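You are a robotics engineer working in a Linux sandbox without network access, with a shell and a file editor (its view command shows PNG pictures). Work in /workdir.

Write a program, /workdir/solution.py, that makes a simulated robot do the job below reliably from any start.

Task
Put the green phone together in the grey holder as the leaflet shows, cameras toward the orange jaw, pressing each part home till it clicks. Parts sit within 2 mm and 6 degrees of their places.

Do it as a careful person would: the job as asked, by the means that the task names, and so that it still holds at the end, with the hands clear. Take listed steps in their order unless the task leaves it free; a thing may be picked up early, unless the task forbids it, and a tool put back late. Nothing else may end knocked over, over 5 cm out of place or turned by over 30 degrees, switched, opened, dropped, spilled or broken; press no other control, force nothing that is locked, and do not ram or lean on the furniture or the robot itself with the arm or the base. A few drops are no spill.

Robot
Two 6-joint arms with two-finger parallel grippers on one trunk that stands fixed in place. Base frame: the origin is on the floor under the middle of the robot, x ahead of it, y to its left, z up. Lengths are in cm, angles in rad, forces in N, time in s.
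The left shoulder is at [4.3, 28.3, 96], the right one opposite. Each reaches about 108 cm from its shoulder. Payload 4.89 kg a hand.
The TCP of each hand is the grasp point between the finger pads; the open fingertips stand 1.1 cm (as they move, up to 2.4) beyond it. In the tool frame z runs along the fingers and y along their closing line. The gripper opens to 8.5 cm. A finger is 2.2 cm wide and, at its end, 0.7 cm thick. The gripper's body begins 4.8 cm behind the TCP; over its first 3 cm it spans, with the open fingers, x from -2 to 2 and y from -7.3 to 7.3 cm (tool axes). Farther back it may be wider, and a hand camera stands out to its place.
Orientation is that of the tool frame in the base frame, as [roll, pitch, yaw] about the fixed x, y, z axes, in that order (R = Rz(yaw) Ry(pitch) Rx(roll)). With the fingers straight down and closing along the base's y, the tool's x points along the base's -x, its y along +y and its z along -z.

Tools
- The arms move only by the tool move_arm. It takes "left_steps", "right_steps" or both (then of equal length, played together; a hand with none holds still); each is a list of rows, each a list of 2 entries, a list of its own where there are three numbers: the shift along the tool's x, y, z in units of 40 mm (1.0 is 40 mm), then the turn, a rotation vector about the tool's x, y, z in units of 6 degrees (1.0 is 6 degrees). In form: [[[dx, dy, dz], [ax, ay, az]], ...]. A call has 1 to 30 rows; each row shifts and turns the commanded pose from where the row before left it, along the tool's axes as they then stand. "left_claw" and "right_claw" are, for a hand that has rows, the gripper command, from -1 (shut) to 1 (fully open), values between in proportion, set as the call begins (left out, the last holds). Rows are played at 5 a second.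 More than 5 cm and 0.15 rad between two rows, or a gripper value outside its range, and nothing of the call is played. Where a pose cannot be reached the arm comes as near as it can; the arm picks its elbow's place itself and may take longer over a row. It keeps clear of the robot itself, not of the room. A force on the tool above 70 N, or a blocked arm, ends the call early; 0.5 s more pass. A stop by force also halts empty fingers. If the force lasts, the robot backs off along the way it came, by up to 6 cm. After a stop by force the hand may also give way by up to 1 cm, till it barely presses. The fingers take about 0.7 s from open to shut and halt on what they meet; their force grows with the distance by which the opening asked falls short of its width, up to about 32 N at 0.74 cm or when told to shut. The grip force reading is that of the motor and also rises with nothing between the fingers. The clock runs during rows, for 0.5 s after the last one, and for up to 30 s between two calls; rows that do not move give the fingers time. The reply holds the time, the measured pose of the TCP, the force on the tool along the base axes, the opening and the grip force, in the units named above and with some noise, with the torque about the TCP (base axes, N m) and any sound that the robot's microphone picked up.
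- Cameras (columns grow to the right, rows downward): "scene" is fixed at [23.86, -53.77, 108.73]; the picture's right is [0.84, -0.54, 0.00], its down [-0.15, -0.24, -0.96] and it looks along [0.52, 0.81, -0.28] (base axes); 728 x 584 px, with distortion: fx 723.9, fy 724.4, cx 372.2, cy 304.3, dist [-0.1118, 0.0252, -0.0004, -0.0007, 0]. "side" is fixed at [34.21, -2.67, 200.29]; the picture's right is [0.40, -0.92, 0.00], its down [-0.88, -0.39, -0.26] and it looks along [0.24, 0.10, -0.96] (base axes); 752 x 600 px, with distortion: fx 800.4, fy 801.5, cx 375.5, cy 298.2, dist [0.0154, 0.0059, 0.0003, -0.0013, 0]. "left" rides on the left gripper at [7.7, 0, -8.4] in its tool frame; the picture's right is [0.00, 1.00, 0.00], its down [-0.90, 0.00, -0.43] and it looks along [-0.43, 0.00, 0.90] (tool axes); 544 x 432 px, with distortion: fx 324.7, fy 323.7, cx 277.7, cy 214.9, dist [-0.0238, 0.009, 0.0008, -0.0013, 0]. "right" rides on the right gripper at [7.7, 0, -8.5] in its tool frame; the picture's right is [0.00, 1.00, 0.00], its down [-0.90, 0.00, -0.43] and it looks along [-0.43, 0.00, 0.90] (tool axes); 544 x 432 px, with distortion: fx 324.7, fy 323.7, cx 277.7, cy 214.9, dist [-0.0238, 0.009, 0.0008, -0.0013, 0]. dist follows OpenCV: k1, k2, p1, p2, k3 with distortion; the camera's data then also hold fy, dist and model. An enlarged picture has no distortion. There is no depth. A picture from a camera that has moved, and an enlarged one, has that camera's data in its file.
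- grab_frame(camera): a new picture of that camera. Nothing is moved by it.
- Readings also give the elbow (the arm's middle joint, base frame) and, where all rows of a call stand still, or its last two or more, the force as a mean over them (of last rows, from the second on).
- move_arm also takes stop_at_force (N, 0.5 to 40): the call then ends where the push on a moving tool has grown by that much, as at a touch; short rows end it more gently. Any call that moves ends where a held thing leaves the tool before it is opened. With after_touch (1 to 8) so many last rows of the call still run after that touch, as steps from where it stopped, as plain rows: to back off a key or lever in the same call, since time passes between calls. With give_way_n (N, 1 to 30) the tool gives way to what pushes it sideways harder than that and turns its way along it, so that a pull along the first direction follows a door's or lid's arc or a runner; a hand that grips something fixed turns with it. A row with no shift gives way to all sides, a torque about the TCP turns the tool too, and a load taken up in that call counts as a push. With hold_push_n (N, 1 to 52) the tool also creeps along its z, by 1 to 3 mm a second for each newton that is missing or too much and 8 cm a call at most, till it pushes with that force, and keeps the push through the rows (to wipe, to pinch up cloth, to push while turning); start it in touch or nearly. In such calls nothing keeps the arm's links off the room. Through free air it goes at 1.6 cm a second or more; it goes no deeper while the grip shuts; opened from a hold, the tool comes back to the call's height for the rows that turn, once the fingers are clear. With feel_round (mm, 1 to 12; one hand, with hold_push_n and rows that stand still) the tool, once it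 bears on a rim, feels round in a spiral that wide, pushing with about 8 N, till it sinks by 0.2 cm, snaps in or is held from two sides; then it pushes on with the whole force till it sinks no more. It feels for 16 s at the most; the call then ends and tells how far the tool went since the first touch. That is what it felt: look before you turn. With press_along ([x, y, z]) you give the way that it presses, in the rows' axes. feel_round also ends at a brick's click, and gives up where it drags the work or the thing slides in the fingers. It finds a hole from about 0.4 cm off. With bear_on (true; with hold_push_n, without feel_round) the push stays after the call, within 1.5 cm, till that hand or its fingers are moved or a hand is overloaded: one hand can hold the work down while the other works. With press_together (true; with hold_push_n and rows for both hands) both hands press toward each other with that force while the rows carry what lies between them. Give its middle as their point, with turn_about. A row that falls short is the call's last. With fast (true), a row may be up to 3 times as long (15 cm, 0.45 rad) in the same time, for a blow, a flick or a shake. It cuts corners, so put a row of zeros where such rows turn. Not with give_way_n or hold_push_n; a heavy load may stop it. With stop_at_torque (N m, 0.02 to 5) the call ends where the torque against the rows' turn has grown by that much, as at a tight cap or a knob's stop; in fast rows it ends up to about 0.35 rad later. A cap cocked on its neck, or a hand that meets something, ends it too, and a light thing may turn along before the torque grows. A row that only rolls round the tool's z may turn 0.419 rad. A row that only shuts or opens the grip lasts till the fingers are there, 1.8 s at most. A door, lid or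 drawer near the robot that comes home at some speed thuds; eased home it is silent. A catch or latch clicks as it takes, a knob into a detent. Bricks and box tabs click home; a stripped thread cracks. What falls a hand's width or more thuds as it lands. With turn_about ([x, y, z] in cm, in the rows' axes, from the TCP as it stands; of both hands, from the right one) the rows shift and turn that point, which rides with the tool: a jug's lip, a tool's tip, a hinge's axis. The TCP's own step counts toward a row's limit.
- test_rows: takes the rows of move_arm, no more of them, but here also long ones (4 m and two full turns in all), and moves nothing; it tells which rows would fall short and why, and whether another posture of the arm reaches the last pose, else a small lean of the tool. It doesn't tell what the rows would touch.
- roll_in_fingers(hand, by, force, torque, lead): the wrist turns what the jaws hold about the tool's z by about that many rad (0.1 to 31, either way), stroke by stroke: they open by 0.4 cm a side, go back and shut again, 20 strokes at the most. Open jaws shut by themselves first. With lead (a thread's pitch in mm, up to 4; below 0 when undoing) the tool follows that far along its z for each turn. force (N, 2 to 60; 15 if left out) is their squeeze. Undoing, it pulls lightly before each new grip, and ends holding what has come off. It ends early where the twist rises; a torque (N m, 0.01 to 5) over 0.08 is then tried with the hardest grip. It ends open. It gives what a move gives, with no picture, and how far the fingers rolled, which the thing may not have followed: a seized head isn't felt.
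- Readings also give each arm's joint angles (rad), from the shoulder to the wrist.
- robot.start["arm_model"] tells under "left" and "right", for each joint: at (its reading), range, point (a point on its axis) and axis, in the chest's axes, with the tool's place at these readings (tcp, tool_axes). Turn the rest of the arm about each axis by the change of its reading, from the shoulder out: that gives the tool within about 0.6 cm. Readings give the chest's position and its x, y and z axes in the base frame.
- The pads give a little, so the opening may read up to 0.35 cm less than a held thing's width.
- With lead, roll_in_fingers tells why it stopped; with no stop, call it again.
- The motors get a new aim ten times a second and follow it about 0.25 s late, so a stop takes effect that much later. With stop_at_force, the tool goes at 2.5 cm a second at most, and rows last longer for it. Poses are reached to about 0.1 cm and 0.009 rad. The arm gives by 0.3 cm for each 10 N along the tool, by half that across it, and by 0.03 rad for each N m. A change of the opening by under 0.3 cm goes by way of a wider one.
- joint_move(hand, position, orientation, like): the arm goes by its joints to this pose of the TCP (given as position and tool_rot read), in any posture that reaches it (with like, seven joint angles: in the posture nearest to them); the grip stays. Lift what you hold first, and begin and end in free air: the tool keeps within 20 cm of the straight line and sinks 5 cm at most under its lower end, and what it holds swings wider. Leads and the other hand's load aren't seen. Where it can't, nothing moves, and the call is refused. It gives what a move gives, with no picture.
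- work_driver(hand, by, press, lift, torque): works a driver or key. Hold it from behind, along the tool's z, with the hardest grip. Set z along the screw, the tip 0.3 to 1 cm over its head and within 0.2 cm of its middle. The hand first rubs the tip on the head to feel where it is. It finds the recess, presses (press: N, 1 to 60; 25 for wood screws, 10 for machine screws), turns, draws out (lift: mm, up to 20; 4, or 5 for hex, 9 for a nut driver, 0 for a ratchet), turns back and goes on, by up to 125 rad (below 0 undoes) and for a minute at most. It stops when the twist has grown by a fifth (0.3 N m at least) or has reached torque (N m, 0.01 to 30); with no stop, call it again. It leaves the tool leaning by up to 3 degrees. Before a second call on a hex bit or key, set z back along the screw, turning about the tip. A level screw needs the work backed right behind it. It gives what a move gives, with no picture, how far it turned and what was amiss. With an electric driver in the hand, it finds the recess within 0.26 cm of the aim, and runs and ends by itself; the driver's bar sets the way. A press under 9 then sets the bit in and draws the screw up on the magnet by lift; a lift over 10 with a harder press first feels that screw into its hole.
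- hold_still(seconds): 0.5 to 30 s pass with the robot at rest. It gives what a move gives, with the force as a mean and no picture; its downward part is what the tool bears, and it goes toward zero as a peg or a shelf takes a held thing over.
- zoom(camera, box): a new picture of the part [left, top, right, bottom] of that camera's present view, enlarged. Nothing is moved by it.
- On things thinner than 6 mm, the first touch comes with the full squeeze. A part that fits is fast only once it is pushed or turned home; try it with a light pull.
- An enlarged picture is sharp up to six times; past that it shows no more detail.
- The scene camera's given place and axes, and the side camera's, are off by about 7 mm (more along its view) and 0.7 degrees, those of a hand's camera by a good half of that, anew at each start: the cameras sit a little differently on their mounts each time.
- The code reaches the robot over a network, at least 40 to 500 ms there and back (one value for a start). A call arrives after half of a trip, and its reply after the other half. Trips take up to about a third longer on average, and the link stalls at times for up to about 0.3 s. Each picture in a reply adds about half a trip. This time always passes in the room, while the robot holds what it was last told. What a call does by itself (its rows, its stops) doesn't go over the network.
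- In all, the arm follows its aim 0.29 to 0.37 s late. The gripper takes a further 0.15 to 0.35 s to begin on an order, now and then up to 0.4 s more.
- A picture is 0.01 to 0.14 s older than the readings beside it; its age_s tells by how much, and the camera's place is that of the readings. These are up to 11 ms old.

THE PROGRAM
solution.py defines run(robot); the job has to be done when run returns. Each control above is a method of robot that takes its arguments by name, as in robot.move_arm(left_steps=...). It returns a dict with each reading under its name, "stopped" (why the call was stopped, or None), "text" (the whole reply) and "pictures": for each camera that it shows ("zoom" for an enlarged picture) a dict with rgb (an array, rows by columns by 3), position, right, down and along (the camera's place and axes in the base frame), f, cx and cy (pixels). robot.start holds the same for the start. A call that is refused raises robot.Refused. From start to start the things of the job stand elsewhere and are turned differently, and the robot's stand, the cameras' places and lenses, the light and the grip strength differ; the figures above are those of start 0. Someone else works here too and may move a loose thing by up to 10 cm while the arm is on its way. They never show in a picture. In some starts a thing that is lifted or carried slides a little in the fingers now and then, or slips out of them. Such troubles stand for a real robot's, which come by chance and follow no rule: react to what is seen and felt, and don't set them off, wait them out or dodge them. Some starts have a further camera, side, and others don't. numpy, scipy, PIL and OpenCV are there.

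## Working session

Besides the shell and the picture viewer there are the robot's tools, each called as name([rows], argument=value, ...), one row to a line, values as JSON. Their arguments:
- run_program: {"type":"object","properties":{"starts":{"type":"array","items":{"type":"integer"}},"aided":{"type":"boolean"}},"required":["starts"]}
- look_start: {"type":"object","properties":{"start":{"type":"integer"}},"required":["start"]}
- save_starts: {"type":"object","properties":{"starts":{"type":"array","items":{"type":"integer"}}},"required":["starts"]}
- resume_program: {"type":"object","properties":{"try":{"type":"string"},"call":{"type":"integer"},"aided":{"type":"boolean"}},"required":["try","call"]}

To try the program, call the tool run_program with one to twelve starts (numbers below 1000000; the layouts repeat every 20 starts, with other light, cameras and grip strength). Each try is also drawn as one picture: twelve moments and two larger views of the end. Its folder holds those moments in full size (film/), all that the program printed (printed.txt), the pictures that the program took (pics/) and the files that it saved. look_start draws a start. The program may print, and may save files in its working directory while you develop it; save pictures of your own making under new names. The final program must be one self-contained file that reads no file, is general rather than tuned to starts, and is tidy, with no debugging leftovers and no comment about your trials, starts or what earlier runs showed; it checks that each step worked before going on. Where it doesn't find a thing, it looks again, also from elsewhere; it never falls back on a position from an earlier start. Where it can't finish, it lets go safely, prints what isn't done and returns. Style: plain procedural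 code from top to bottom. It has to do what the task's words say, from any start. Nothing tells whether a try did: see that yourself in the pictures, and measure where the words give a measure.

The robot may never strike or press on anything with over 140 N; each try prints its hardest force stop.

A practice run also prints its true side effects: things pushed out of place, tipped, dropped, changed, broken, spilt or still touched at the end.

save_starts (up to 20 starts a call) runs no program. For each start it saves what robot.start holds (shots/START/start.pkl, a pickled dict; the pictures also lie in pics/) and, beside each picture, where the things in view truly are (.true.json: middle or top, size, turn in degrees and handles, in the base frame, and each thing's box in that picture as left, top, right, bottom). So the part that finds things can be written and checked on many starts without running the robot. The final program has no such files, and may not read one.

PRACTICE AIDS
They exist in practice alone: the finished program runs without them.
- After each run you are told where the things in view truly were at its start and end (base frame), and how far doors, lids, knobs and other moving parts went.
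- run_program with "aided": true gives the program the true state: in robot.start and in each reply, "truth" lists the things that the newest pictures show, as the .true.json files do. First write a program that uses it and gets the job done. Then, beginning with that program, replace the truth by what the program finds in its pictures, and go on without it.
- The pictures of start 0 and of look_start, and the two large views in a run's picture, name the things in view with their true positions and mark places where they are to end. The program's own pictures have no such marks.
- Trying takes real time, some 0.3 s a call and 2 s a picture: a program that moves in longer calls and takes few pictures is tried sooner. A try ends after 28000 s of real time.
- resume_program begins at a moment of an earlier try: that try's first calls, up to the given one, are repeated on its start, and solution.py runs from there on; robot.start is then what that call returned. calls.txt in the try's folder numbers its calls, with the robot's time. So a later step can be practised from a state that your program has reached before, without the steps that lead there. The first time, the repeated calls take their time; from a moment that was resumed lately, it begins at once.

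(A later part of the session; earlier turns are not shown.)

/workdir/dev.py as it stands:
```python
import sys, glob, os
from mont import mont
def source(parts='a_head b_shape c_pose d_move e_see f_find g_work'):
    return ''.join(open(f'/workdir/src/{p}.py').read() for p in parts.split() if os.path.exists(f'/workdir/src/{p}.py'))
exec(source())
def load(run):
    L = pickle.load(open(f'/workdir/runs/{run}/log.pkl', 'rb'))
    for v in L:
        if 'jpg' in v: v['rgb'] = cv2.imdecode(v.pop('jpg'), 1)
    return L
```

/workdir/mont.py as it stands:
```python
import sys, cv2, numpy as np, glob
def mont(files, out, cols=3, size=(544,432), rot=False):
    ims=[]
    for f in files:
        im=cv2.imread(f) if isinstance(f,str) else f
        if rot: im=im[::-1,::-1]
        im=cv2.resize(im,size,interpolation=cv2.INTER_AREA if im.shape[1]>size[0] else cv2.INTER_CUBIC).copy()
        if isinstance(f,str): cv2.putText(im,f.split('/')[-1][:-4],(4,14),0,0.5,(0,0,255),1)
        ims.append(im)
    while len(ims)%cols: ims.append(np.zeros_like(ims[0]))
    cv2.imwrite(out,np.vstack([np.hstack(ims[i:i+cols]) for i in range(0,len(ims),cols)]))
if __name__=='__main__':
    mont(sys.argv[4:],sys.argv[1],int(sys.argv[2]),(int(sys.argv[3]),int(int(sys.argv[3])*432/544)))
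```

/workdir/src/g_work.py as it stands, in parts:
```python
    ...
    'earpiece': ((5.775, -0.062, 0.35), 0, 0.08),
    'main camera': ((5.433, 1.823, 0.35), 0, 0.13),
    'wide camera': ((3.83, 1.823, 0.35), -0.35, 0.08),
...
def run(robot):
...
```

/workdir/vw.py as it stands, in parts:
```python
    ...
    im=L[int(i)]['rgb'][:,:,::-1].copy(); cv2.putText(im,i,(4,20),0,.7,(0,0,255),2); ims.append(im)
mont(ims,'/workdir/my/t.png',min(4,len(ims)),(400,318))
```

```bash
cd /workdir; cp solution.py my/sol_v019.py; python3 summ.py 019 | sed 's/calls.*real//' | cut -c1-420; for d in runs/019*; do echo -n "$(grep -c 'heard: snap' $d/moves.txt) "; done; echo; grep -h -o "heard[^|]*" runs/019*/moves.txt | sort | uniq -c; grep -l "held thing" runs/019*/moves.txt
```

```text
019_start40 The phone is together.  1112  
  port cove s80 M99 r:c100 M99 r:c100 h98 SLID100(-4,5,6 p3) t(-3,-2,34) M92 [0,-1,15 0,-0,0] P3! M98 [-1,-1,4 0,-0,0]  
  back shel s38 M92 l:c90 DOWN(-1,0,43) M92 l:c93 h95 t(2,-2,12) M90 [2,0,3 1,-0,0] P3! M89 [2,0,-6 1,-0,0]
019_start42 The phone is together.  1215  
  battery   s74 M86 l:c99 LOST0(-2,-2,222) M85 l:c100 h92 t(-3,-2,2) M100 [-2,-1,2 0,-0,0]  
  back shel s52 M88 l:c80 LOST0(955,-1851,294) M22 M27 s41 M34 M28 s13 s8 s49 M33 M29 s12 s9 s10 s8 s-1 s36 M88 l:c75 DOWN(16,-15,8) LOST0(202,-620,22) M90 [-39,108,39 -6,-2,1] l:c67 h74 t(12,-1,-7) M76 [-9,1,8 0,-1,-0]
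019_start43 The phone is together.  1048  
  earpiece  s79 M100 r:c100 h80 SLID92(-24,7,36 p2) t(-1,2,58) M96 [24,0,20 -0,-7,-0] r:c100 M93 [29,-3,23 0,-7,-5] r:c99 h94 t(-4,-1,18) M84 [-2,1,16 -0,-0,-0] P3! M100 [0,-2,1 -0,-1,0] 
019_start45 The phone is together.  1172  
  frame     s79 M96 l:c93 h88 t(6,5,21) h88 t(1,1,28) M90 [-1,1,17 -0,0,0] P3 P6 P10! M89 [0,4,5 -0,0,-0] CALl80 CALr80  
  battery   s71 M96 l:c100 LOST0(-691,-1866,257) M98 [25,35,25 0,-1,-0] r:c100 h96 t(-3,7,26) LOST0(-20,-15,15) M97 [-3,-4,-1 0,-0,-1]  
  back shel s57 M91 l:c94 DOWN(5,-3,42) M90 l:c93 DOWN(-15,-6,39) LOST0(225,-1196,251) M0 M0 s47 M89 l:c76 h80 SLID89(-15,5,11 p-0) t(6,-6,14) h84 SLID88(-19,1,4 p-1) t(2,7,14) h83 SLID88(-18,0,4 p-1) t(2,-3,12) M84 [2,-1,4 -0,-1,-0] P3! M87 [1,1,-11 0,-1,0]
019_start46 The phone is together.  1048 
019_start47 The phone is together.  979 
019_start48 The phone is together.  1151 
019_start49 The phone is together.  1168 
019_start50 The phone is together.  1053  
  port cove s84 M99 r:c100 h46 SLID59(-6,-7,15 p-12) t(9,-3,81) h87 t(3,4,80) h86 t(0,-6,80) h87 t(-1,3,80) h86 t(-1,4,80) h86 t(-4,-4,78) h88 t(0,1,82) h86 t(-5,1,80) M91 [-5,2,12 -0,-1,5] l:c100 DOWN(1,3,19) M92 [0,3,2 0,-0,5] 
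019_start51 The phone is together.  972 
019_start52 The phone is together.  1193  
  frame     s88 M97 l:c95 h91 t(1,0,14) M89 [4,-1,13 -0,-0,-0] P3 P6 P10! M92 [-1,2,1 -0,0,-0] CALl85 CALr83  
  main came s68 M97 l:c100 LOST0(-21,1018,253) M25 M27 s52 M86 l:c92 h99 t(5,-13,33) h99 t(4,12,32) h99 t(-4,4,33) M99 [2,1,12 0,-0,-1] P3! M99 [0,-1,3 0,-0,-1]  
  back shel s31 M60 l:c82 DOWN(-9,14,6) h22 SLID84(-14,20,0 p-1) t(-3,1,12) M74 [-5,1,19 1,-1,-0] P3! M80 [-8,0,6 0,-1,-0]
019_start53 The phone is together.  1059 
12 12 12 12 12 12 12 12 12 12 12 12 
      1 heard: pop
      1 heard: pop 
      1 heard: snap
    143 heard: snap 
runs/019_start42/moves.txt
runs/019_start45/moves.txt
runs/019_start52/moves.txt
```

```bash
cd /workdir; grep -B4 -A2 "heard: pop" runs/019*/moves.txt | sed 's/rot \[[^]]*\] //; s/runs.019_//; s/moves.txt//' | cut -c1-200; echo; awk '/check r port cover/{f=1} /back shell/{f=0} f' runs/019_start50/moves.txt | sed 's/rot \[[^]]*\] //' | cut -c1-140 | head -22
```

```text
start45/-    # slid l back shell q 0.89 [-0.19  0.01  0.04] [ 0.7 -0.9  0.2] views [149] 
start45/-662 l t 860.2 n 1 at [84.83 -4.92 79.3 ] miss [0.1  0.08 0.11] F [-0.1, 0.8, -0.3] w 5.79 30.0 q4 0.47 
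start45/-663 l t 861.2 n 1 at [84.78 -5.05 79.21] miss [ 0.05 -0.05  0.02] F [-0.1, 0.6, -0.9] w 5.79 30.4 q4 0.47 
start45/-664 l t 862.2 n 1 at [84.69 -4.99 79.2 ] miss [-0.04  0.01  0.01] F [-0.5, 1.4, 0.3] w 5.79 31.1 q4 0.48 
start45/:665 l t 864.0 n 7 at [84.73 -4.93 78.68] miss [0.   0.07 0.44] F [2.3, -1.6, 0.2] w 5.79 30.1 q4 0.49 heard: pop | stopped in row 6 (
start45/-    # touch l back shell q 1.00 [0.02 0.07 0.14] [-0.1 -0.3  0.2] views [] 
start45/:666 l t 865.2 n 2 at [84.55 -4.95 79.34] miss [-0.18  0.05 -0.  ] F [-0.1, 0.6, 0.6] w 5.79 30.9 q4 0.49 heard: pop
start45/-    # held l back shell q 0.83 [0. 0. 0.] [-0.2 -0.1  0.2] views [150] 
start45/-    # slid l back shell q 0.89 [-0.18  0.    0.04] [ 0.8 -0.8  0.2] views [150] 

    # check r port cover q 1.00 [ 0.02 -0.01 -0.02] [-0.4 -0.4 -0. ] views [120] 
483 r t 634.4 n 1 at [63.15 -7.72 78.29] miss [-0.01  0.08 -0.05] F [0.1, -0.1, -0.1] w 3.72 0.1 q4 1.64 
484 r t 636.3 n 6 at [63.13 -7.74 77.45] miss [-0.03  0.06  0.01] F [-0.7, -0.4, -0.4] w 3.72 0.1 q4 1.65 
485 r t 637.2 n 1 at [63.17 -7.83 77.4 ] miss [ 0.01 -0.03 -0.04] F [-1.1, 0.1, 0.7] w 3.72 0.1 q4 1.65 
    # down r port cover q 0.00 [-0.   -0.03 -0.04] [ 0.1  0.3 -0. ] views [] 
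486 r t 639.1 n 1 at [63.16 -7.82 77.41] miss [-0.01 -0.   -0.  ] F [0.06, 0.1, -0.03] w 3.15 0.1 q4 1.65 
487 r t 640.6 n 1 at [63.16 -7.82 77.41] miss [-0. -0. -0.] F [-0.08, 0.06, 0.07] w 2.98 2.2 q4 1.65 
488 r t 642.5 n 1 at [63.16 -7.82 77.41] miss [-0. -0. -0.] F [0.03, -0.02, 0.26] w 2.98 19.5 q4 1.65 
489 r t 643.6 n 2 at [63.14 -7.74 80.33] miss [-0.02  0.08  0.04] F [0.5, 1.0, 0.1] w 2.98 19.0 q4 1.63 
490 r t 646.1 n 9 at [69.31 11.08 80.  ] miss [-0.03  0.04 -0.11] F [0.2, 0.7, 0.0] w 2.98 19.4 q4 0.99 
    # held r port cover q 0.46 [-0.01 -0.05 -0.  ] [-2.4 -0.2 -0.1] views [121] 
    # slid r port cover q 0.60 [-0.06 -0.07  0.15] [ -8.1 -11.7   0.9] views [121] 
492 r t 647.6 n 2 at [69.91 11.05 79.41] miss [ 0.1  -0.07  0.15] F [-0.4, -1.3, 2.9] w 2.98 19.6 q4 0.71 
493 r t 649.0 n 8 at [69.91 11.07 79.42] miss [ 0.1  -0.05  1.11] F [0.1, 0.1, 1.6] w 2.98 18.9 q4 0.71 stopped in row 4 (
    # touch r port cover q 0.00 [ 0.09 -0.03  0.81] [ 0.4  0.2 -0.2] views [] 
494 r t 650.1 n 2 at [69.85 11.14 79.41] miss [ 0.04  0.02 -0.  ] F [1.4, -1.0, 2.5] w 2.98 19.5 q4 0.71 
    # held r port cover q 0.87 [-0.  0.  0.] [-9.5  0.   0.2] views [122] 
    # slid r port cover q 0.89 [-0.04 -0.01  0.09] [-9.5  1.   0.1] views [122] 
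496 r t 651.4 n 1 at [69.85 11.15 79.39] miss [0.03 0.03 0.13] F [-0.3, -0.4, 3.5] w 2.98 19.7 q4 0.71 
497 r t 652.7 n 7 at [69.85 11.15 79.41] miss [0.03 0.03 1.1 ] F [0.8, -0.3, 2.5] w 2.98 19.5 q4 0.71 stopped in row 4 (
    # touch r port cover q 1.00 [0.03 0.04 0.8 ] [ 0.2  0.1 -0.1] views [] 
498 r t 653.8 n 2 at [69.84 11.04 79.42] miss [ 0.02 -0.08  0.01] F [0.1, 0.0, 1.7] w 2.98 18.9 q4 0.72 
```

```bash
cd /workdir; python3 - <<'E'
from dev import *
ims=[]
for run,idx in(('019_start50',(121,122,129)),('019_start42',()),('019_start45',(150,)),('019_start52',()),('019_start43',())):
    L=load(run); N=pickle.load(open(f'runs/{run}/notes.pkl','rb')); idx=list(idx)
    if run[-2:]=='42':
        m=[n['views'][0] for n in N if n['name']=='back shell' and n['kind'] in('measure','scout')]; m=sorted(set(m)); print(m); idx=[m[2],m[4],m[5],m[-4]]
    if run[-2:]=='52':
        idx=[[n['views'][0] for n in N if n['name']=='back shell' and n['kind']==k][0] for k in('measure','held')]+[[n['views'][0] for n in N if n['name']=='main camera' and n['kind']=='scout'][-1]]
    if run[-2:]=='43': idx=[n['views'][0] for n in N if n['name']=='earpiece' and n['kind']=='held'][:1]
    for i in idx:
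        im=L[i]['rgb'][:,:,::-1].copy(); cv2.putText(im,f'{run[-2:]}:{i}',(4,20),0,.7,(0,0,255),2); ims.append(im)
mont(ims,'my/t.png',4,(400,318))
E
```

```text
[135, 136, 139, 141, 143, 144, 146, 148, 149, 151, 153, 154, 155, 158, 162]
```

View /workdir/my/t.png

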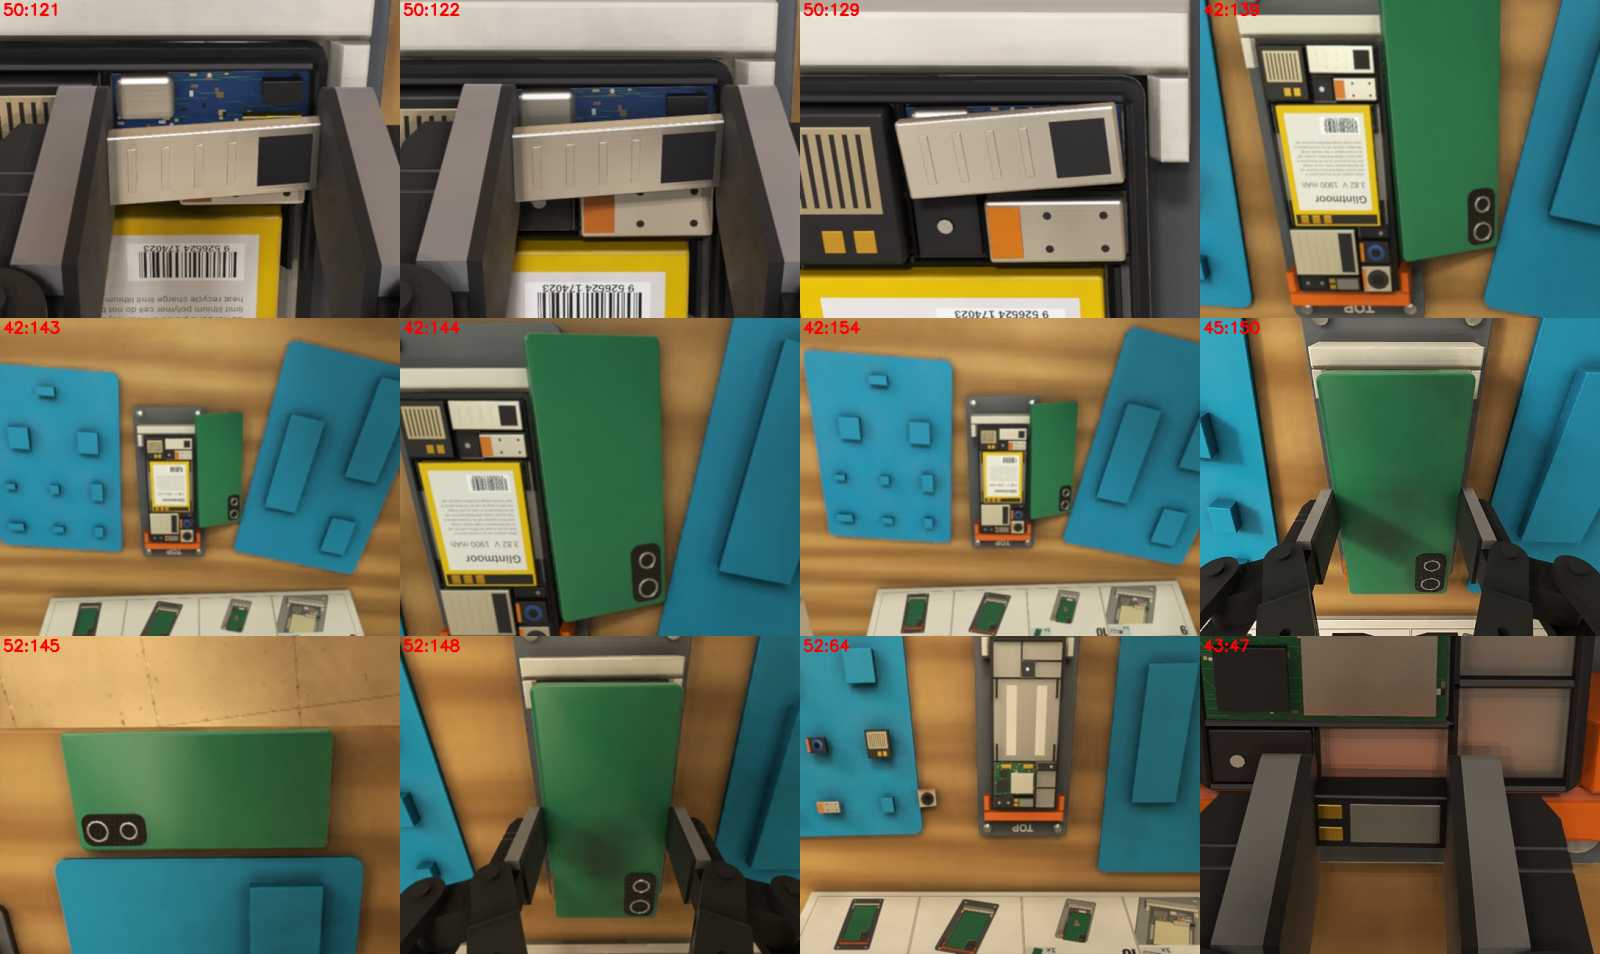

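```bash
cd /workdir; grep -l "heard: pop\|pop" runs/0*/printed.txt; for f in $(grep -l "pop" runs/0*/printed.txt); do grep -B5 -A7 "pop" $f | sed 's/left joints allow[^|]*//; s/right joints allow[^|]*//; s/M \[[^]]*\]//' | cut -c1-190 | head -40; done; awk '/held l back shell/{f=1} f' runs/019_start45/moves.txt | grep -v "^ *[0-9]* l t [0-9.]* n 1 at" | sed 's/rot \[[^]]*\] //' | cut -c1-150 | head -30
```

```text
runs/012_start1/printed.txt
press r t 141.1 at [73.73 -0.92 79.02] err [-0.08 -0.03  0.86] F [-4.43 -2.54 18.25]  w 0.01 33.4 
press r t 142.4 at [73.74 -0.92 79.01] err [-0.07 -0.03  1.  ] F [-7.49 -2.71 20.18]  w 0.01 34.2 
press r t 143.7 at [73.74 -0.91 79.01] err [-0.07 -0.02  1.15] F [-8.83 -3.27 24.26]  w 0.01 33.9 
press r t 145.0 at [73.75 -0.91 79.01] err [-0.06 -0.02  1.3 ] F [-9.53 -3.72 26.11]  w 0.01 33.5 
press r t 146.2 at [73.75 -0.91 79.01] err [-0.06 -0.02  1.45] F [-7.34 -4.04 28.  ]  w 0.01 33.9 
press r t 147.5 at [73.78 -0.89 78.96] err [-0.03 -0.    1.55] F [-7.82 -4.33 30.57]  w 0.01 33.1 heard: pop
up r t 148.8 at [73.72 -1.04 81.07] err [-0.09 -0.15  0.01] F [-0.24 -0.12  0.35]  w 5.05 0.1 
pressed main board [73.825 -0.857 76.47 ] [-0.    0.06  0.07] tool [ 0.105  0.199 -4.6  ] n 264 346
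[0.018 0.031 0.06 ]
   truth {'name': 'main board', 'centre': [73.8, -0.9, 76.5], 'size': [3.4, 2.6, 0.3], 'yaw': -90.0, 'tilt': 0, 'foot_top_z': [76.3, 76.7]}
    # held l back shell q 0.81 [0.06 0.06 0.02] [-0.2  0.2  0.3] views [148] 
    # slid l back shell q 0.89 [-0.15  0.05  0.11] [ 0.6 -0.4  0.2] views [148] 
659 l t 857.6 n 7 at [84.77 -5.05 78.68] miss [ 0.05 -0.06  0.44] F [0.4, 0.8, -0.1] w 5.79 30.1 q4 0.48 stopped in row 7 (
    # touch l back shell q 0.00 [ 0.06 -0.06  0.14] [-0.1 -0.1  0.2] views [] 
660 l t 858.8 n 2 at [84.77 -5.04 79.33] miss [ 0.05 -0.05 -0.01] F [0.4, 0.3, 0.6] w 5.79 30.7 q4 0.47 
    # held l back shell q 0.84 [-0.    0.01 -0.  ] [-0.2 -0.2  0.2] views [149] 
    # slid l back shell q 0.89 [-0.19  0.01  0.04] [ 0.7 -0.9  0.2] views [149] 
665 l t 864.0 n 7 at [84.73 -4.93 78.68] miss [0.   0.07 0.44] F [2.3, -1.6, 0.2] w 5.79 30.1 q4 0.49 heard: pop | stopped in row 6 (
    # touch l back shell q 1.00 [0.02 0.07 0.14] [-0.1 -0.3  0.2] views [] 
666 l t 865.2 n 2 at [84.55 -4.95 79.34] miss [-0.18  0.05 -0.  ] F [-0.1, 0.6, 0.6] w 5.79 30.9 q4 0.49 heard: pop
    # held l back shell q 0.83 [0. 0. 0.] [-0.2 -0.1  0.2] views [150] 
    # slid l back shell q 0.89 [-0.18  0.    0.04] [ 0.8 -0.8  0.2] views [150] 
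671 l t 870.5 n 7 at [84.74 -5.04 78.66] miss [ 0.01 -0.03  0.42] F [0.4, 1.5, 0.4] w 5.79 30.3 q4 0.47 stopped in row 7 (
    # touch l back shell q 2.00 [ 0.02 -0.03  0.12] [ 0.  -0.2  0.1] views [] 
672 l t 872.3 n 2 at [84.72 -5.13 78.55] miss [-0.02 -0.09  0.01] F [-0.3, -0.6, 0.8] w 6.13 0.0 q4 0.47 
    # released l back shell q 0.00 [84.72 -5.13 78.55] [-180.     4.4 -179.6] views [] 
673 l t 873.4 n 2 at [84.83 -5.14 80.18] miss [ 0.1  -0.04 -0.  ] F [-0.4, -0.2, -1.2] w 6.13 0.0 q4 0.45 
674 l t 875.2 n 5 at [87.01 -1.96 90.09] miss [ 0.04  0.06 -0.03] F [0.0, 0.14, 0.29] w 6.82 0.2 q4 0.39 
676 l t 876.9 n 4 at [85.53 -8.12 90.43] miss [-0.   -0.1   0.17] F [-0.07, -0.35, 0.37] w 6.82 0.1 q4 0.41 
    # measure l back shell q 0.84 [ 0.02 -0.01  0.04] [-0.2 -0.6 -0.1] views [151, 152] 
    # lies l back shell q 0.00 [ 0.02 -0.01  0.04] [-0.2 -0.6 -0.1] views [] 
678 l t 879.8 n 6 at [85.61 -5.18 81.36] miss [ 0.02 -0.15  0.06] F [0.32, 0.24, -0.17] w 0.0 27.1 q4 0.63 
680 l t 882.6 n 12 at [85.61 -4.85 79.68] miss [0.02 0.18 1.08] F [0.2, 0.5, 0.4] w 0.0 26.6 q4 0.65 heard: snap | stopped in row 6 (
    # press l back shell q 3.00 [ 0.06  0.18 -0.08] [-0.  -0.8  0.2] views [] 
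682 l t 885.5 n 5 at [86.95 -2.16 90.34] miss [-0.05 -0.13  0.18] F [-0.45, 0.23, 0.67] w 6.78 0.1 q4 0.38 
684 l t 887.2 n 4 at [85.58 -8.25 90.2 ] miss [ 0.03 -0.22 -0.09] F [0.26, -0.33, 0.21] w 6.78 0.0 q4 0.41 
    # measure l back shell q 0.87 [-0.01  0.01 -0.15] [ 0.5 -0.4  0.1] views [153, 154] 
    # lies l back shell q 0.00 [ 0.01  0.01 -0.11] [ 0.3 -1.   0. ] views [] 
687 l t 893.1 n 15 at [51.51 39.96 99.92] miss [-0.49 -0.04 -0.08] F [-0.2, 0.2, -0.6] w 6.78 0.1 q4 2.02 
688 r t 894.0 n 1 at [ 51.93 -39.67 100.47] miss [-0.05  0.12  0.14] F [-0.21, -0.04, -0.21] w 3.98 0.0 q4 1.99 
```

```bash
cd /workdir && ls && wc -l src/* && cat build.py && cat src/a_head.py src/b_shape.py
```

```text
an3.py
an3b.py
an4.py
an5.py
an6.py
ba1.py
ba2.py
build.py
core1.py
dev.py
exp1.py
exp10.py
exp11.py
exp12.py
exp13.py
exp2.py
exp3.py
exp4.py
exp5.py
exp6.py
exp7.py
exp8.py
exp9.py
find1.py
fit1.py
fit2.py
fit3.py
gen_models.py
lib0.py
lib1.py
lib2.py
m_lit.py
models0.py
models1.py
mont.py
my
offl.py
pics
reach.py
reach2.py
runs
shapes_io.py
shots
solution.py
src
start0
summ.py
t_cal.py
t_cal2.py
t_false.py
t_find.py
t_held.py
t_shell.py
t_shell2.py
vis0.py
vis2.py
vw.py
   16 src/a_head.py
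  147 src/b_shape.py
   40 src/c_pose.py
   93 src/d_move.py
   51 src/e_see.py
  262 src/f_find.py
  333 src/g_work.py
   17 src/z_debug.py
  959 total
import sys, re
parts = 'a_head b_shape c_pose d_move e_see f_find g_work'.split()
s = ''.join(open(f'/workdir/src/{p}.py').read() for p in parts)
if 'final' in sys.argv:
    s = ''.join(l for l in s.splitlines(True) if not l.rstrip().endswith('#D'))
else:
    s += open('/workdir/src/z_debug.py').read()
    for extra in sys.argv[1:]: s += '\n' + open(extra).read()
compile(s, 'solution.py', 'exec'); open('/workdir/solution.py', 'w').write(s); print(len(s.splitlines()), 'lines')
"""Puts the green phone together in the grey holder.

Every thing is known by its shape, a list of coloured blocks and discs in its own axes: u along the
phone toward the orange jaw, v to the left, z up from its foot. A thing is found roughly by matching
its sketch against a picture, and exactly by fitting its edges in close pictures of the hand cameras.
Poses are 4 x 4 matrices in the base frame; lengths are in cm.
"""
import cv2
import numpy as np
from numpy.linalg import inv, norm
from scipy import fft
from scipy.optimize import least_squares
from scipy.spatial.transform import Rotation
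import pickle, time, traceback #D
np.set_printoptions(suppress=True, linewidth=200, precision=3) #D
LOG = [] #D


# ---------------------------------------------------------------- shapes

BLACK = (46, 45, 44)
INK = (28, 27, 26)
SILVER = (185, 182, 172)
GREY = (120, 116, 108)
STEEL = (92, 92, 92)
FLOOR = (160, 150, 135)
WHITE = (225, 215, 200)
GOLD = (205, 155, 40)
ORANGE = (220, 110, 30)
YELLOW = (225, 180, 35)
BEIGE = (175, 160, 125)
BOARD_GREEN = (42, 92, 52)
BOARD_BLUE = (35, 65, 115)
LENS_BLUE = (55, 85, 150)
SHELL_GREEN = (55, 125, 72)
HIDDEN = (-1, -1, -1)
BRIGHT = 118


def block(u0, u1, v0, v1, z0, z1, colour):
    return [u0, v0, z0, u1, v1, z1, 0, *colour]


def body(half_u, half_v, z, colour):
    return block(-half_u, half_u, -half_v, half_v, 0, z, colour)


def patch(u0, u1, v0, v1, z, colour):
    return block(u0, u1, v0, v1, z - 0.002, z, colour)


def disc(u, v, radius, z, colour):
    return [u - radius, v - radius, z - 0.002, u + radius, v + radius, z, 1, *colour]


SHAPES = {
    'holder': np.array([
        body(9.299, 4.202, 0.514, STEEL),
        block(-6.551, 6.551, -1.978, 1.978, 0.514, 1.976, BLACK),
        block(6.539, 7.446, -3.511, 3.511, 0.514, 2.087, ORANGE),
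        block(6.679, 7.446, -3.511, 3.511, 2.087, 2.26, ORANGE),
        block(5.309, 6.539, 2.936, 3.511, 0.514, 2.087, ORANGE),
        block(5.309, 6.539, 3.108, 3.511, 2.087, 2.26, ORANGE),
        block(5.309, 6.539, -3.511, -2.936, 0.514, 2.087, ORANGE),
        block(5.309, 6.539, -3.511, -3.108, 2.087, 2.26, ORANGE),
        block(-7.446, -6.539, -3.511, 3.511, 0.514, 2.087, WHITE),
        block(-7.446, -6.679, -3.511, 3.511, 2.087, 2.26, WHITE),
        block(-6.539, -5.309, 2.936, 3.511, 0.514, 2.087, WHITE),
        block(-6.539, -5.309, 3.108, 3.511, 2.087, 2.26, WHITE),
        block(-6.539, -5.309, -3.511, -2.936, 0.514, 2.087, WHITE),
        block(-6.539, -5.309, -3.511, -3.108, 2.087, 2.26, WHITE)]),
    'frame': np.array([
        body(6.486, 2.898, 0.329, BLACK),
        patch(-6.217, 6.245, -2.635, 2.626, 0.33, FLOOR),
        patch(-3.294, 1.915, 0.795, 1.602, 0.334, WHITE),
        patch(-3.294, 1.914, -1.606, -0.8, 0.334, WHITE),
        patch(6.229, 6.499, -2.617, 2.613, 0.362, BLACK),
        block(-6.35, -6.218, -2.639, 2.635, 0.329, 0.514, BLACK),
        block(1.01, 6.285, 2.629, 2.752, 0.329, 0.524, BLACK),
        block(1.014, 6.265, -2.753, -2.636, 0.329, 0.538, BLACK),
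        block(-6.234, -2.387, 2.624, 2.752, 0.329, 0.513, BLACK),
        block(-6.226, -2.379, -2.757, -2.634, 0.329, 0.529, BLACK),
        block(2.344, 2.489, -2.649, 2.579, 0.329, 0.445, BLACK),
        block(-3.859, -3.717, -2.621, 2.594, 0.329, 0.437, BLACK),
        block(2.499, 6.234, 0.878, 1.018, 0.329, 0.455, BLACK),
        block(4.498, 4.636, 0.884, 2.586, 0.329, 0.461, BLACK),
        block(5.178, 5.321, -2.632, 0.985, 0.329, 0.454, BLACK),
        block(-5.042, -4.898, -0.43, 2.582, 0.329, 0.435, BLACK),
        block(-6.222, -3.855, -0.541, -0.402, 0.329, 0.454, BLACK),
        block(1.014, 2.346, 2.293, 2.493, 0.329, 0.443, BLACK),
        block(1.013, 2.357, -2.493, -2.296, 0.329, 0.418, BLACK),
        block(-3.75, -2.383, 2.294, 2.493, 0.329, 0.469, BLACK),
        block(-3.74, -2.381, -2.492, -2.297, 0.329, 0.426, BLACK),
        block(2.521, 3.162, 1.046, 2.603, 0.329, 0.459, BLACK),
        block(5.3, 6.23, -2.616, -1.002, 0.329, 0.457, BLACK),
        block(-4.94, -3.86, -0.487, 0.6, 0.329, 0.445, BLACK)]),
    'main board': np.array([
        body(1.308, 1.719, 0.189, BOARD_GREEN),
        block(-0.513, 1.157, -0.298, 1.57, 0.189, 0.309, SILVER),
        block(0.106, 1.11, -1.519, -0.501, 0.189, 0.311, BLACK),
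        block(-0.697, -0.135, -1.321, -0.601, 0.189, 0.301, BLACK),
        block(-1.194, -0.916, 0.724, 1.518, 0.189, 0.308, GOLD),
        block(-1.194, -0.916, -1.098, -0.304, 0.189, 0.308, GOLD)]),
    'earpiece': np.array([
        body(0.423, 0.901, 0.388, BLACK),
        patch(-0.313, 0.306, -0.404, 0.784, 0.429, GREY),
        patch(0.068, 0.287, -0.827, -0.511, 0.43, GOLD),
        patch(-0.294, -0.076, -0.827, -0.511, 0.43, GOLD)]),
    'main camera': np.array([
        body(0.766, 0.763, 0.498, SILVER),
        disc(-0.001, 0.079, 0.613, 0.537, BLACK),
        patch(-0.674, 0.674, -0.766, -0.589, 0.528, ORANGE)]),
    'wide camera': np.array([
        body(0.628, 0.768, 0.412, BLACK),
        disc(-0.002, 0.079, 0.469, 0.484, LENS_BLUE),
        disc(-0.001, 0.079, 0.254, 0.494, INK),
        patch(-0.537, 0.529, -0.763, -0.594, 0.464, ORANGE)]),
    'usb board': np.array([
        body(0.552, 1.48, 0.145, BOARD_BLUE),
        block(0.154, 0.455, 0.484, 1.382, 0.145, 0.305, GOLD),
        block(-0.448, -0.025, 0.788, 1.373, 0.145, 0.33, BLACK),
        block(-0.5, 0.195, -1.42, -0.556, 0.145, 0.228, SILVER)]),
    'vibration motor': np.array([
        body(0.473, 0.976, 0.361, SILVER),
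        patch(-0.441, 0.394, -0.942, -0.482, 0.401, ORANGE),
        disc(-0.271, -0.102, 0.058, 0.4, BLACK),
        disc(-0.271, 0.7, 0.058, 0.399, BLACK),
        disc(0.25, -0.102, 0.058, 0.4, BLACK),
        disc(0.251, 0.7, 0.058, 0.399, BLACK)]),
    'loudspeaker': np.array([
        body(1.137, 1.005, 0.416, BLACK),
        patch(-0.95, 0.34, -0.811, 0.807, 0.472, BEIGE),
        patch(0.594, 0.944, 0.354, 0.647, 0.482, GOLD),
        patch(0.593, 0.943, -0.098, 0.196, 0.485, GOLD),
        patch(-0.848, 0.244, -0.671, -0.603, 0.484, BLACK),
        patch(-0.849, 0.244, -0.491, -0.422, 0.485, BLACK),
        patch(-0.849, 0.245, -0.311, -0.242, 0.484, BLACK),
        patch(-0.849, 0.244, -0.13, -0.061, 0.484, BLACK),
        patch(-0.849, 0.244, 0.05, 0.119, 0.483, BLACK),
        patch(-0.849, 0.244, 0.231, 0.3, 0.484, BLACK),
        patch(-0.849, 0.244, 0.411, 0.48, 0.484, BLACK),
        patch(-0.849, 0.244, 0.592, 0.661, 0.484, BLACK)]),
    'battery': np.array([
        body(2.998, 2.254, 0.423, YELLOW),
        patch(-2.654, 2.132, -1.901, 1.905, 0.453, WHITE),
        patch(2.354, 2.914, -2.154, 2.156, 0.451, BLACK),
        patch(2.411, 2.844, -0.703, -0.298, 0.462, GOLD),
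        patch(2.409, 2.843, -1.303, -0.898, 0.465, GOLD),
        patch(2.409, 2.843, -1.903, -1.498, 0.465, GOLD)]),
    'board cover': np.array([
        body(1.305, 1.723, 0.166, SILVER),
        patch(-1.168, 1.156, 0.824, 1.574, 0.203, BLACK)]),
    'port cover': np.array([
        body(0.547, 1.48, 0.187, SILVER),
        patch(-0.409, 0.401, 0.583, 1.331, 0.219, BLACK)]),
    'back shell': np.array([
        body(6.498, 2.897, 0.662, SHELL_GREEN),
        patch(2.908, 6.22, 0.951, 2.651, 0.707, INK),
        disc(3.813, 1.851, 0.455, 0.766, SILVER),
        disc(3.808, 1.848, 0.361, 0.769, INK),
        disc(5.419, 1.852, 0.555, 0.766, SILVER),
        disc(5.415, 1.849, 0.46, 0.769, INK)]),
}
```

```bash
cd /workdir && cat src/c_pose.py src/d_move.py
```

```text
# ---------------------------------------------------------------- poses

def placed(position=(0, 0, 0), yaw=0.0, pitch=0.0, roll=0.0):
    pose = np.eye(4)
    pose[:3, :3] = Rotation.from_euler('xyz', [roll, pitch, yaw], degrees=True).as_matrix()
    pose[:3, 3] = position
    return pose


def shifted(pose, shift):
    """The pose moved along the base axes."""
    pose = pose.copy()
    pose[:3, 3] += shift
    return pose


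def lifted(pose, height):
    return shifted(pose, [0, 0, height])


def nudged(pose, change):
    """The pose shifted by change[:3] and turned by change[3:], both in its own axes."""
    step = np.eye(4)
    step[:3, :3] = cv2.Rodrigues(np.array(change[3:6], float))[0]
    step[:3, 3] = change[:3]
    return pose @ step


def apply(pose, points):
    return np.asarray(points, float) @ pose[:3, :3].T + pose[:3, 3]


def yaw_of(pose):
    return np.degrees(np.arctan2(pose[1, 0], pose[0, 0]))


def tilt_of(pose):
    return np.degrees(np.arccos(min(pose[2, 2], 1)))


# ---------------------------------------------------------------- moving

DOWN = np.diag([-1.0, 1.0, -1.0, 1.0])
HALF_FINGER = 1.1
WIDE_OPEN = 8.5
ARM_STRETCH = 80.7


def tip(opening):
    """How far the fingertips stand beyond the TCP."""
    return 2.43 - 5.7 * (1 - np.sqrt(1 - ((opening - 1.16) / 11.4) ** 2))


def make_hand(robot, side):
    arm = robot.start['arm_model'][side]
    joints, across = np.array(arm['point']), np.array(arm['axis'][1])
    hand = dict(robot=robot, side=side, sign=1 if side == 'left' else -1, mount=np.zeros(6), clicked=False,
                shoulder=robot.start['chest position'] + joints[0] @ robot.start['chest axes'],
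                wrist_aside=abs((joints[6] - joints[0]) @ across),
                wrist_link=norm(np.cross(joints[6] - joints[5], arm['axis'][6])),
                wrist_back=abs((arm['tcp'] - joints[5]) @ arm['axis'][6]))
    take_readings(hand, robot.start)
    hand['aim'] = hand['pose'].copy()
    return hand


def take_readings(hand, reply):
    side = hand['side']
    roll, pitch, yaw = np.degrees(reply[side + '_tool_rot'])
    hand['pose'] = placed(reply[side + '_position'], yaw, pitch, roll)
    hand['opening'] = reply[side + '_opening']
    hand['squeeze'] = reply[side + '_grasp_force']
    hand['push'] = reply[side + '_wrist_force'][2]
    hand['reply'] = reply #D


def reaches(hand, tool):
    """Whether the arm gets to this pose of the tool with its elbow still a little bent."""
    wrist = apply(tool, [0, 0, -hand['wrist_back']]) - hand['shoulder']
    bearing = np.arctan2(wrist[1], wrist[0]) + hand['sign'] * np.arcsin(hand['wrist_aside'] / norm(wrist[:2]))
    across = np.array([-np.sin(bearing), np.cos(bearing), 0])
    link = np.cross(tool[:3, 2], across)
    return norm(wrist - across * (wrist @ across) - hand['wrist_link'] * link / norm(link)) < ARM_STRETCH


def move(hand, goal, opening=None, stride=4.0, still=0, **options):
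    """A straight move. Rows count from the pose last commanded, so the hand keeps track of that."""
    start, side = hand['aim'], hand['side']
    shift = goal[:3, 3] - start[:3, 3]
    turn = Rotation.from_matrix(start[:3, :3].T @ goal[:3, :3]).as_rotvec()
    count = int(np.clip(np.ceil(max(norm(shift) / stride, norm(turn) / 0.14)), 1, 30 - still))
    rows = [[(shift @ nudged(start, np.r_[0, 0, 0, turn * i / count])[:3, :3] / count / 4).tolist(),
             (np.degrees(turn) / count / 6).tolist()] for i in range(count)]
    options[side + '_steps'] = rows + [[[0, 0, 0], [0, 0, 0]]] * still
    if opening is not None:
        options[side + '_claw'] = float(np.clip(opening / 4.26 - 1, -1, 1))
    reply = hand['robot'].move_arm(**options)
    take_readings(hand, reply)
    hand['clicked'] |= 'snap' in reply['text']
    miss = hand['pose'][:3, 3] - goal[:3, 3]
    askew = norm(hand['pose'][:3, :3] - goal[:3, :3]) > 0.02
    if askew or reply['stopped'] or norm(miss) > 0.6:
        hand['aim'] = shifted(goal, miss) if not askew else hand['pose'].copy()
    else:
        hand['aim'] = shifted(goal, 0.7 * miss)
    say(hand, goal, miss, options) #D
    return reply


def settle(hand, goal, within=0.04):
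    """Repeats a move till the hand stands close enough, or bears on something."""
    for _ in range(8):
        if hand['push'] > 2.5 or norm((hand['pose'][:3, 3] - goal[:3, 3]) * [1, 1, 0.6]) < within:
            return
        move(hand, goal)


def touch(hand, goal, force=3):
    """Goes slowly toward the goal, and tells whether something was met on the way."""
    return move(hand, goal, stride=0.15, stop_at_force=force)['stopped'] is not None or hand['push'] > 2.5


def rise(hand, height, opening=None):
    """Goes straight up till the fingertips are at this height."""
    move(hand, lifted(hand['aim'], max(0, height - apply(hand['pose'], [0, 0, tip(hand['opening'])])[2])), opening, 1.5)


def park(hand):
    home = placed([52, 40 * hand['sign'], 100]) @ DOWN
    if norm(hand['pose'][:3, 3] - home[:3, 3]) > 1:
        move(hand, home)
```

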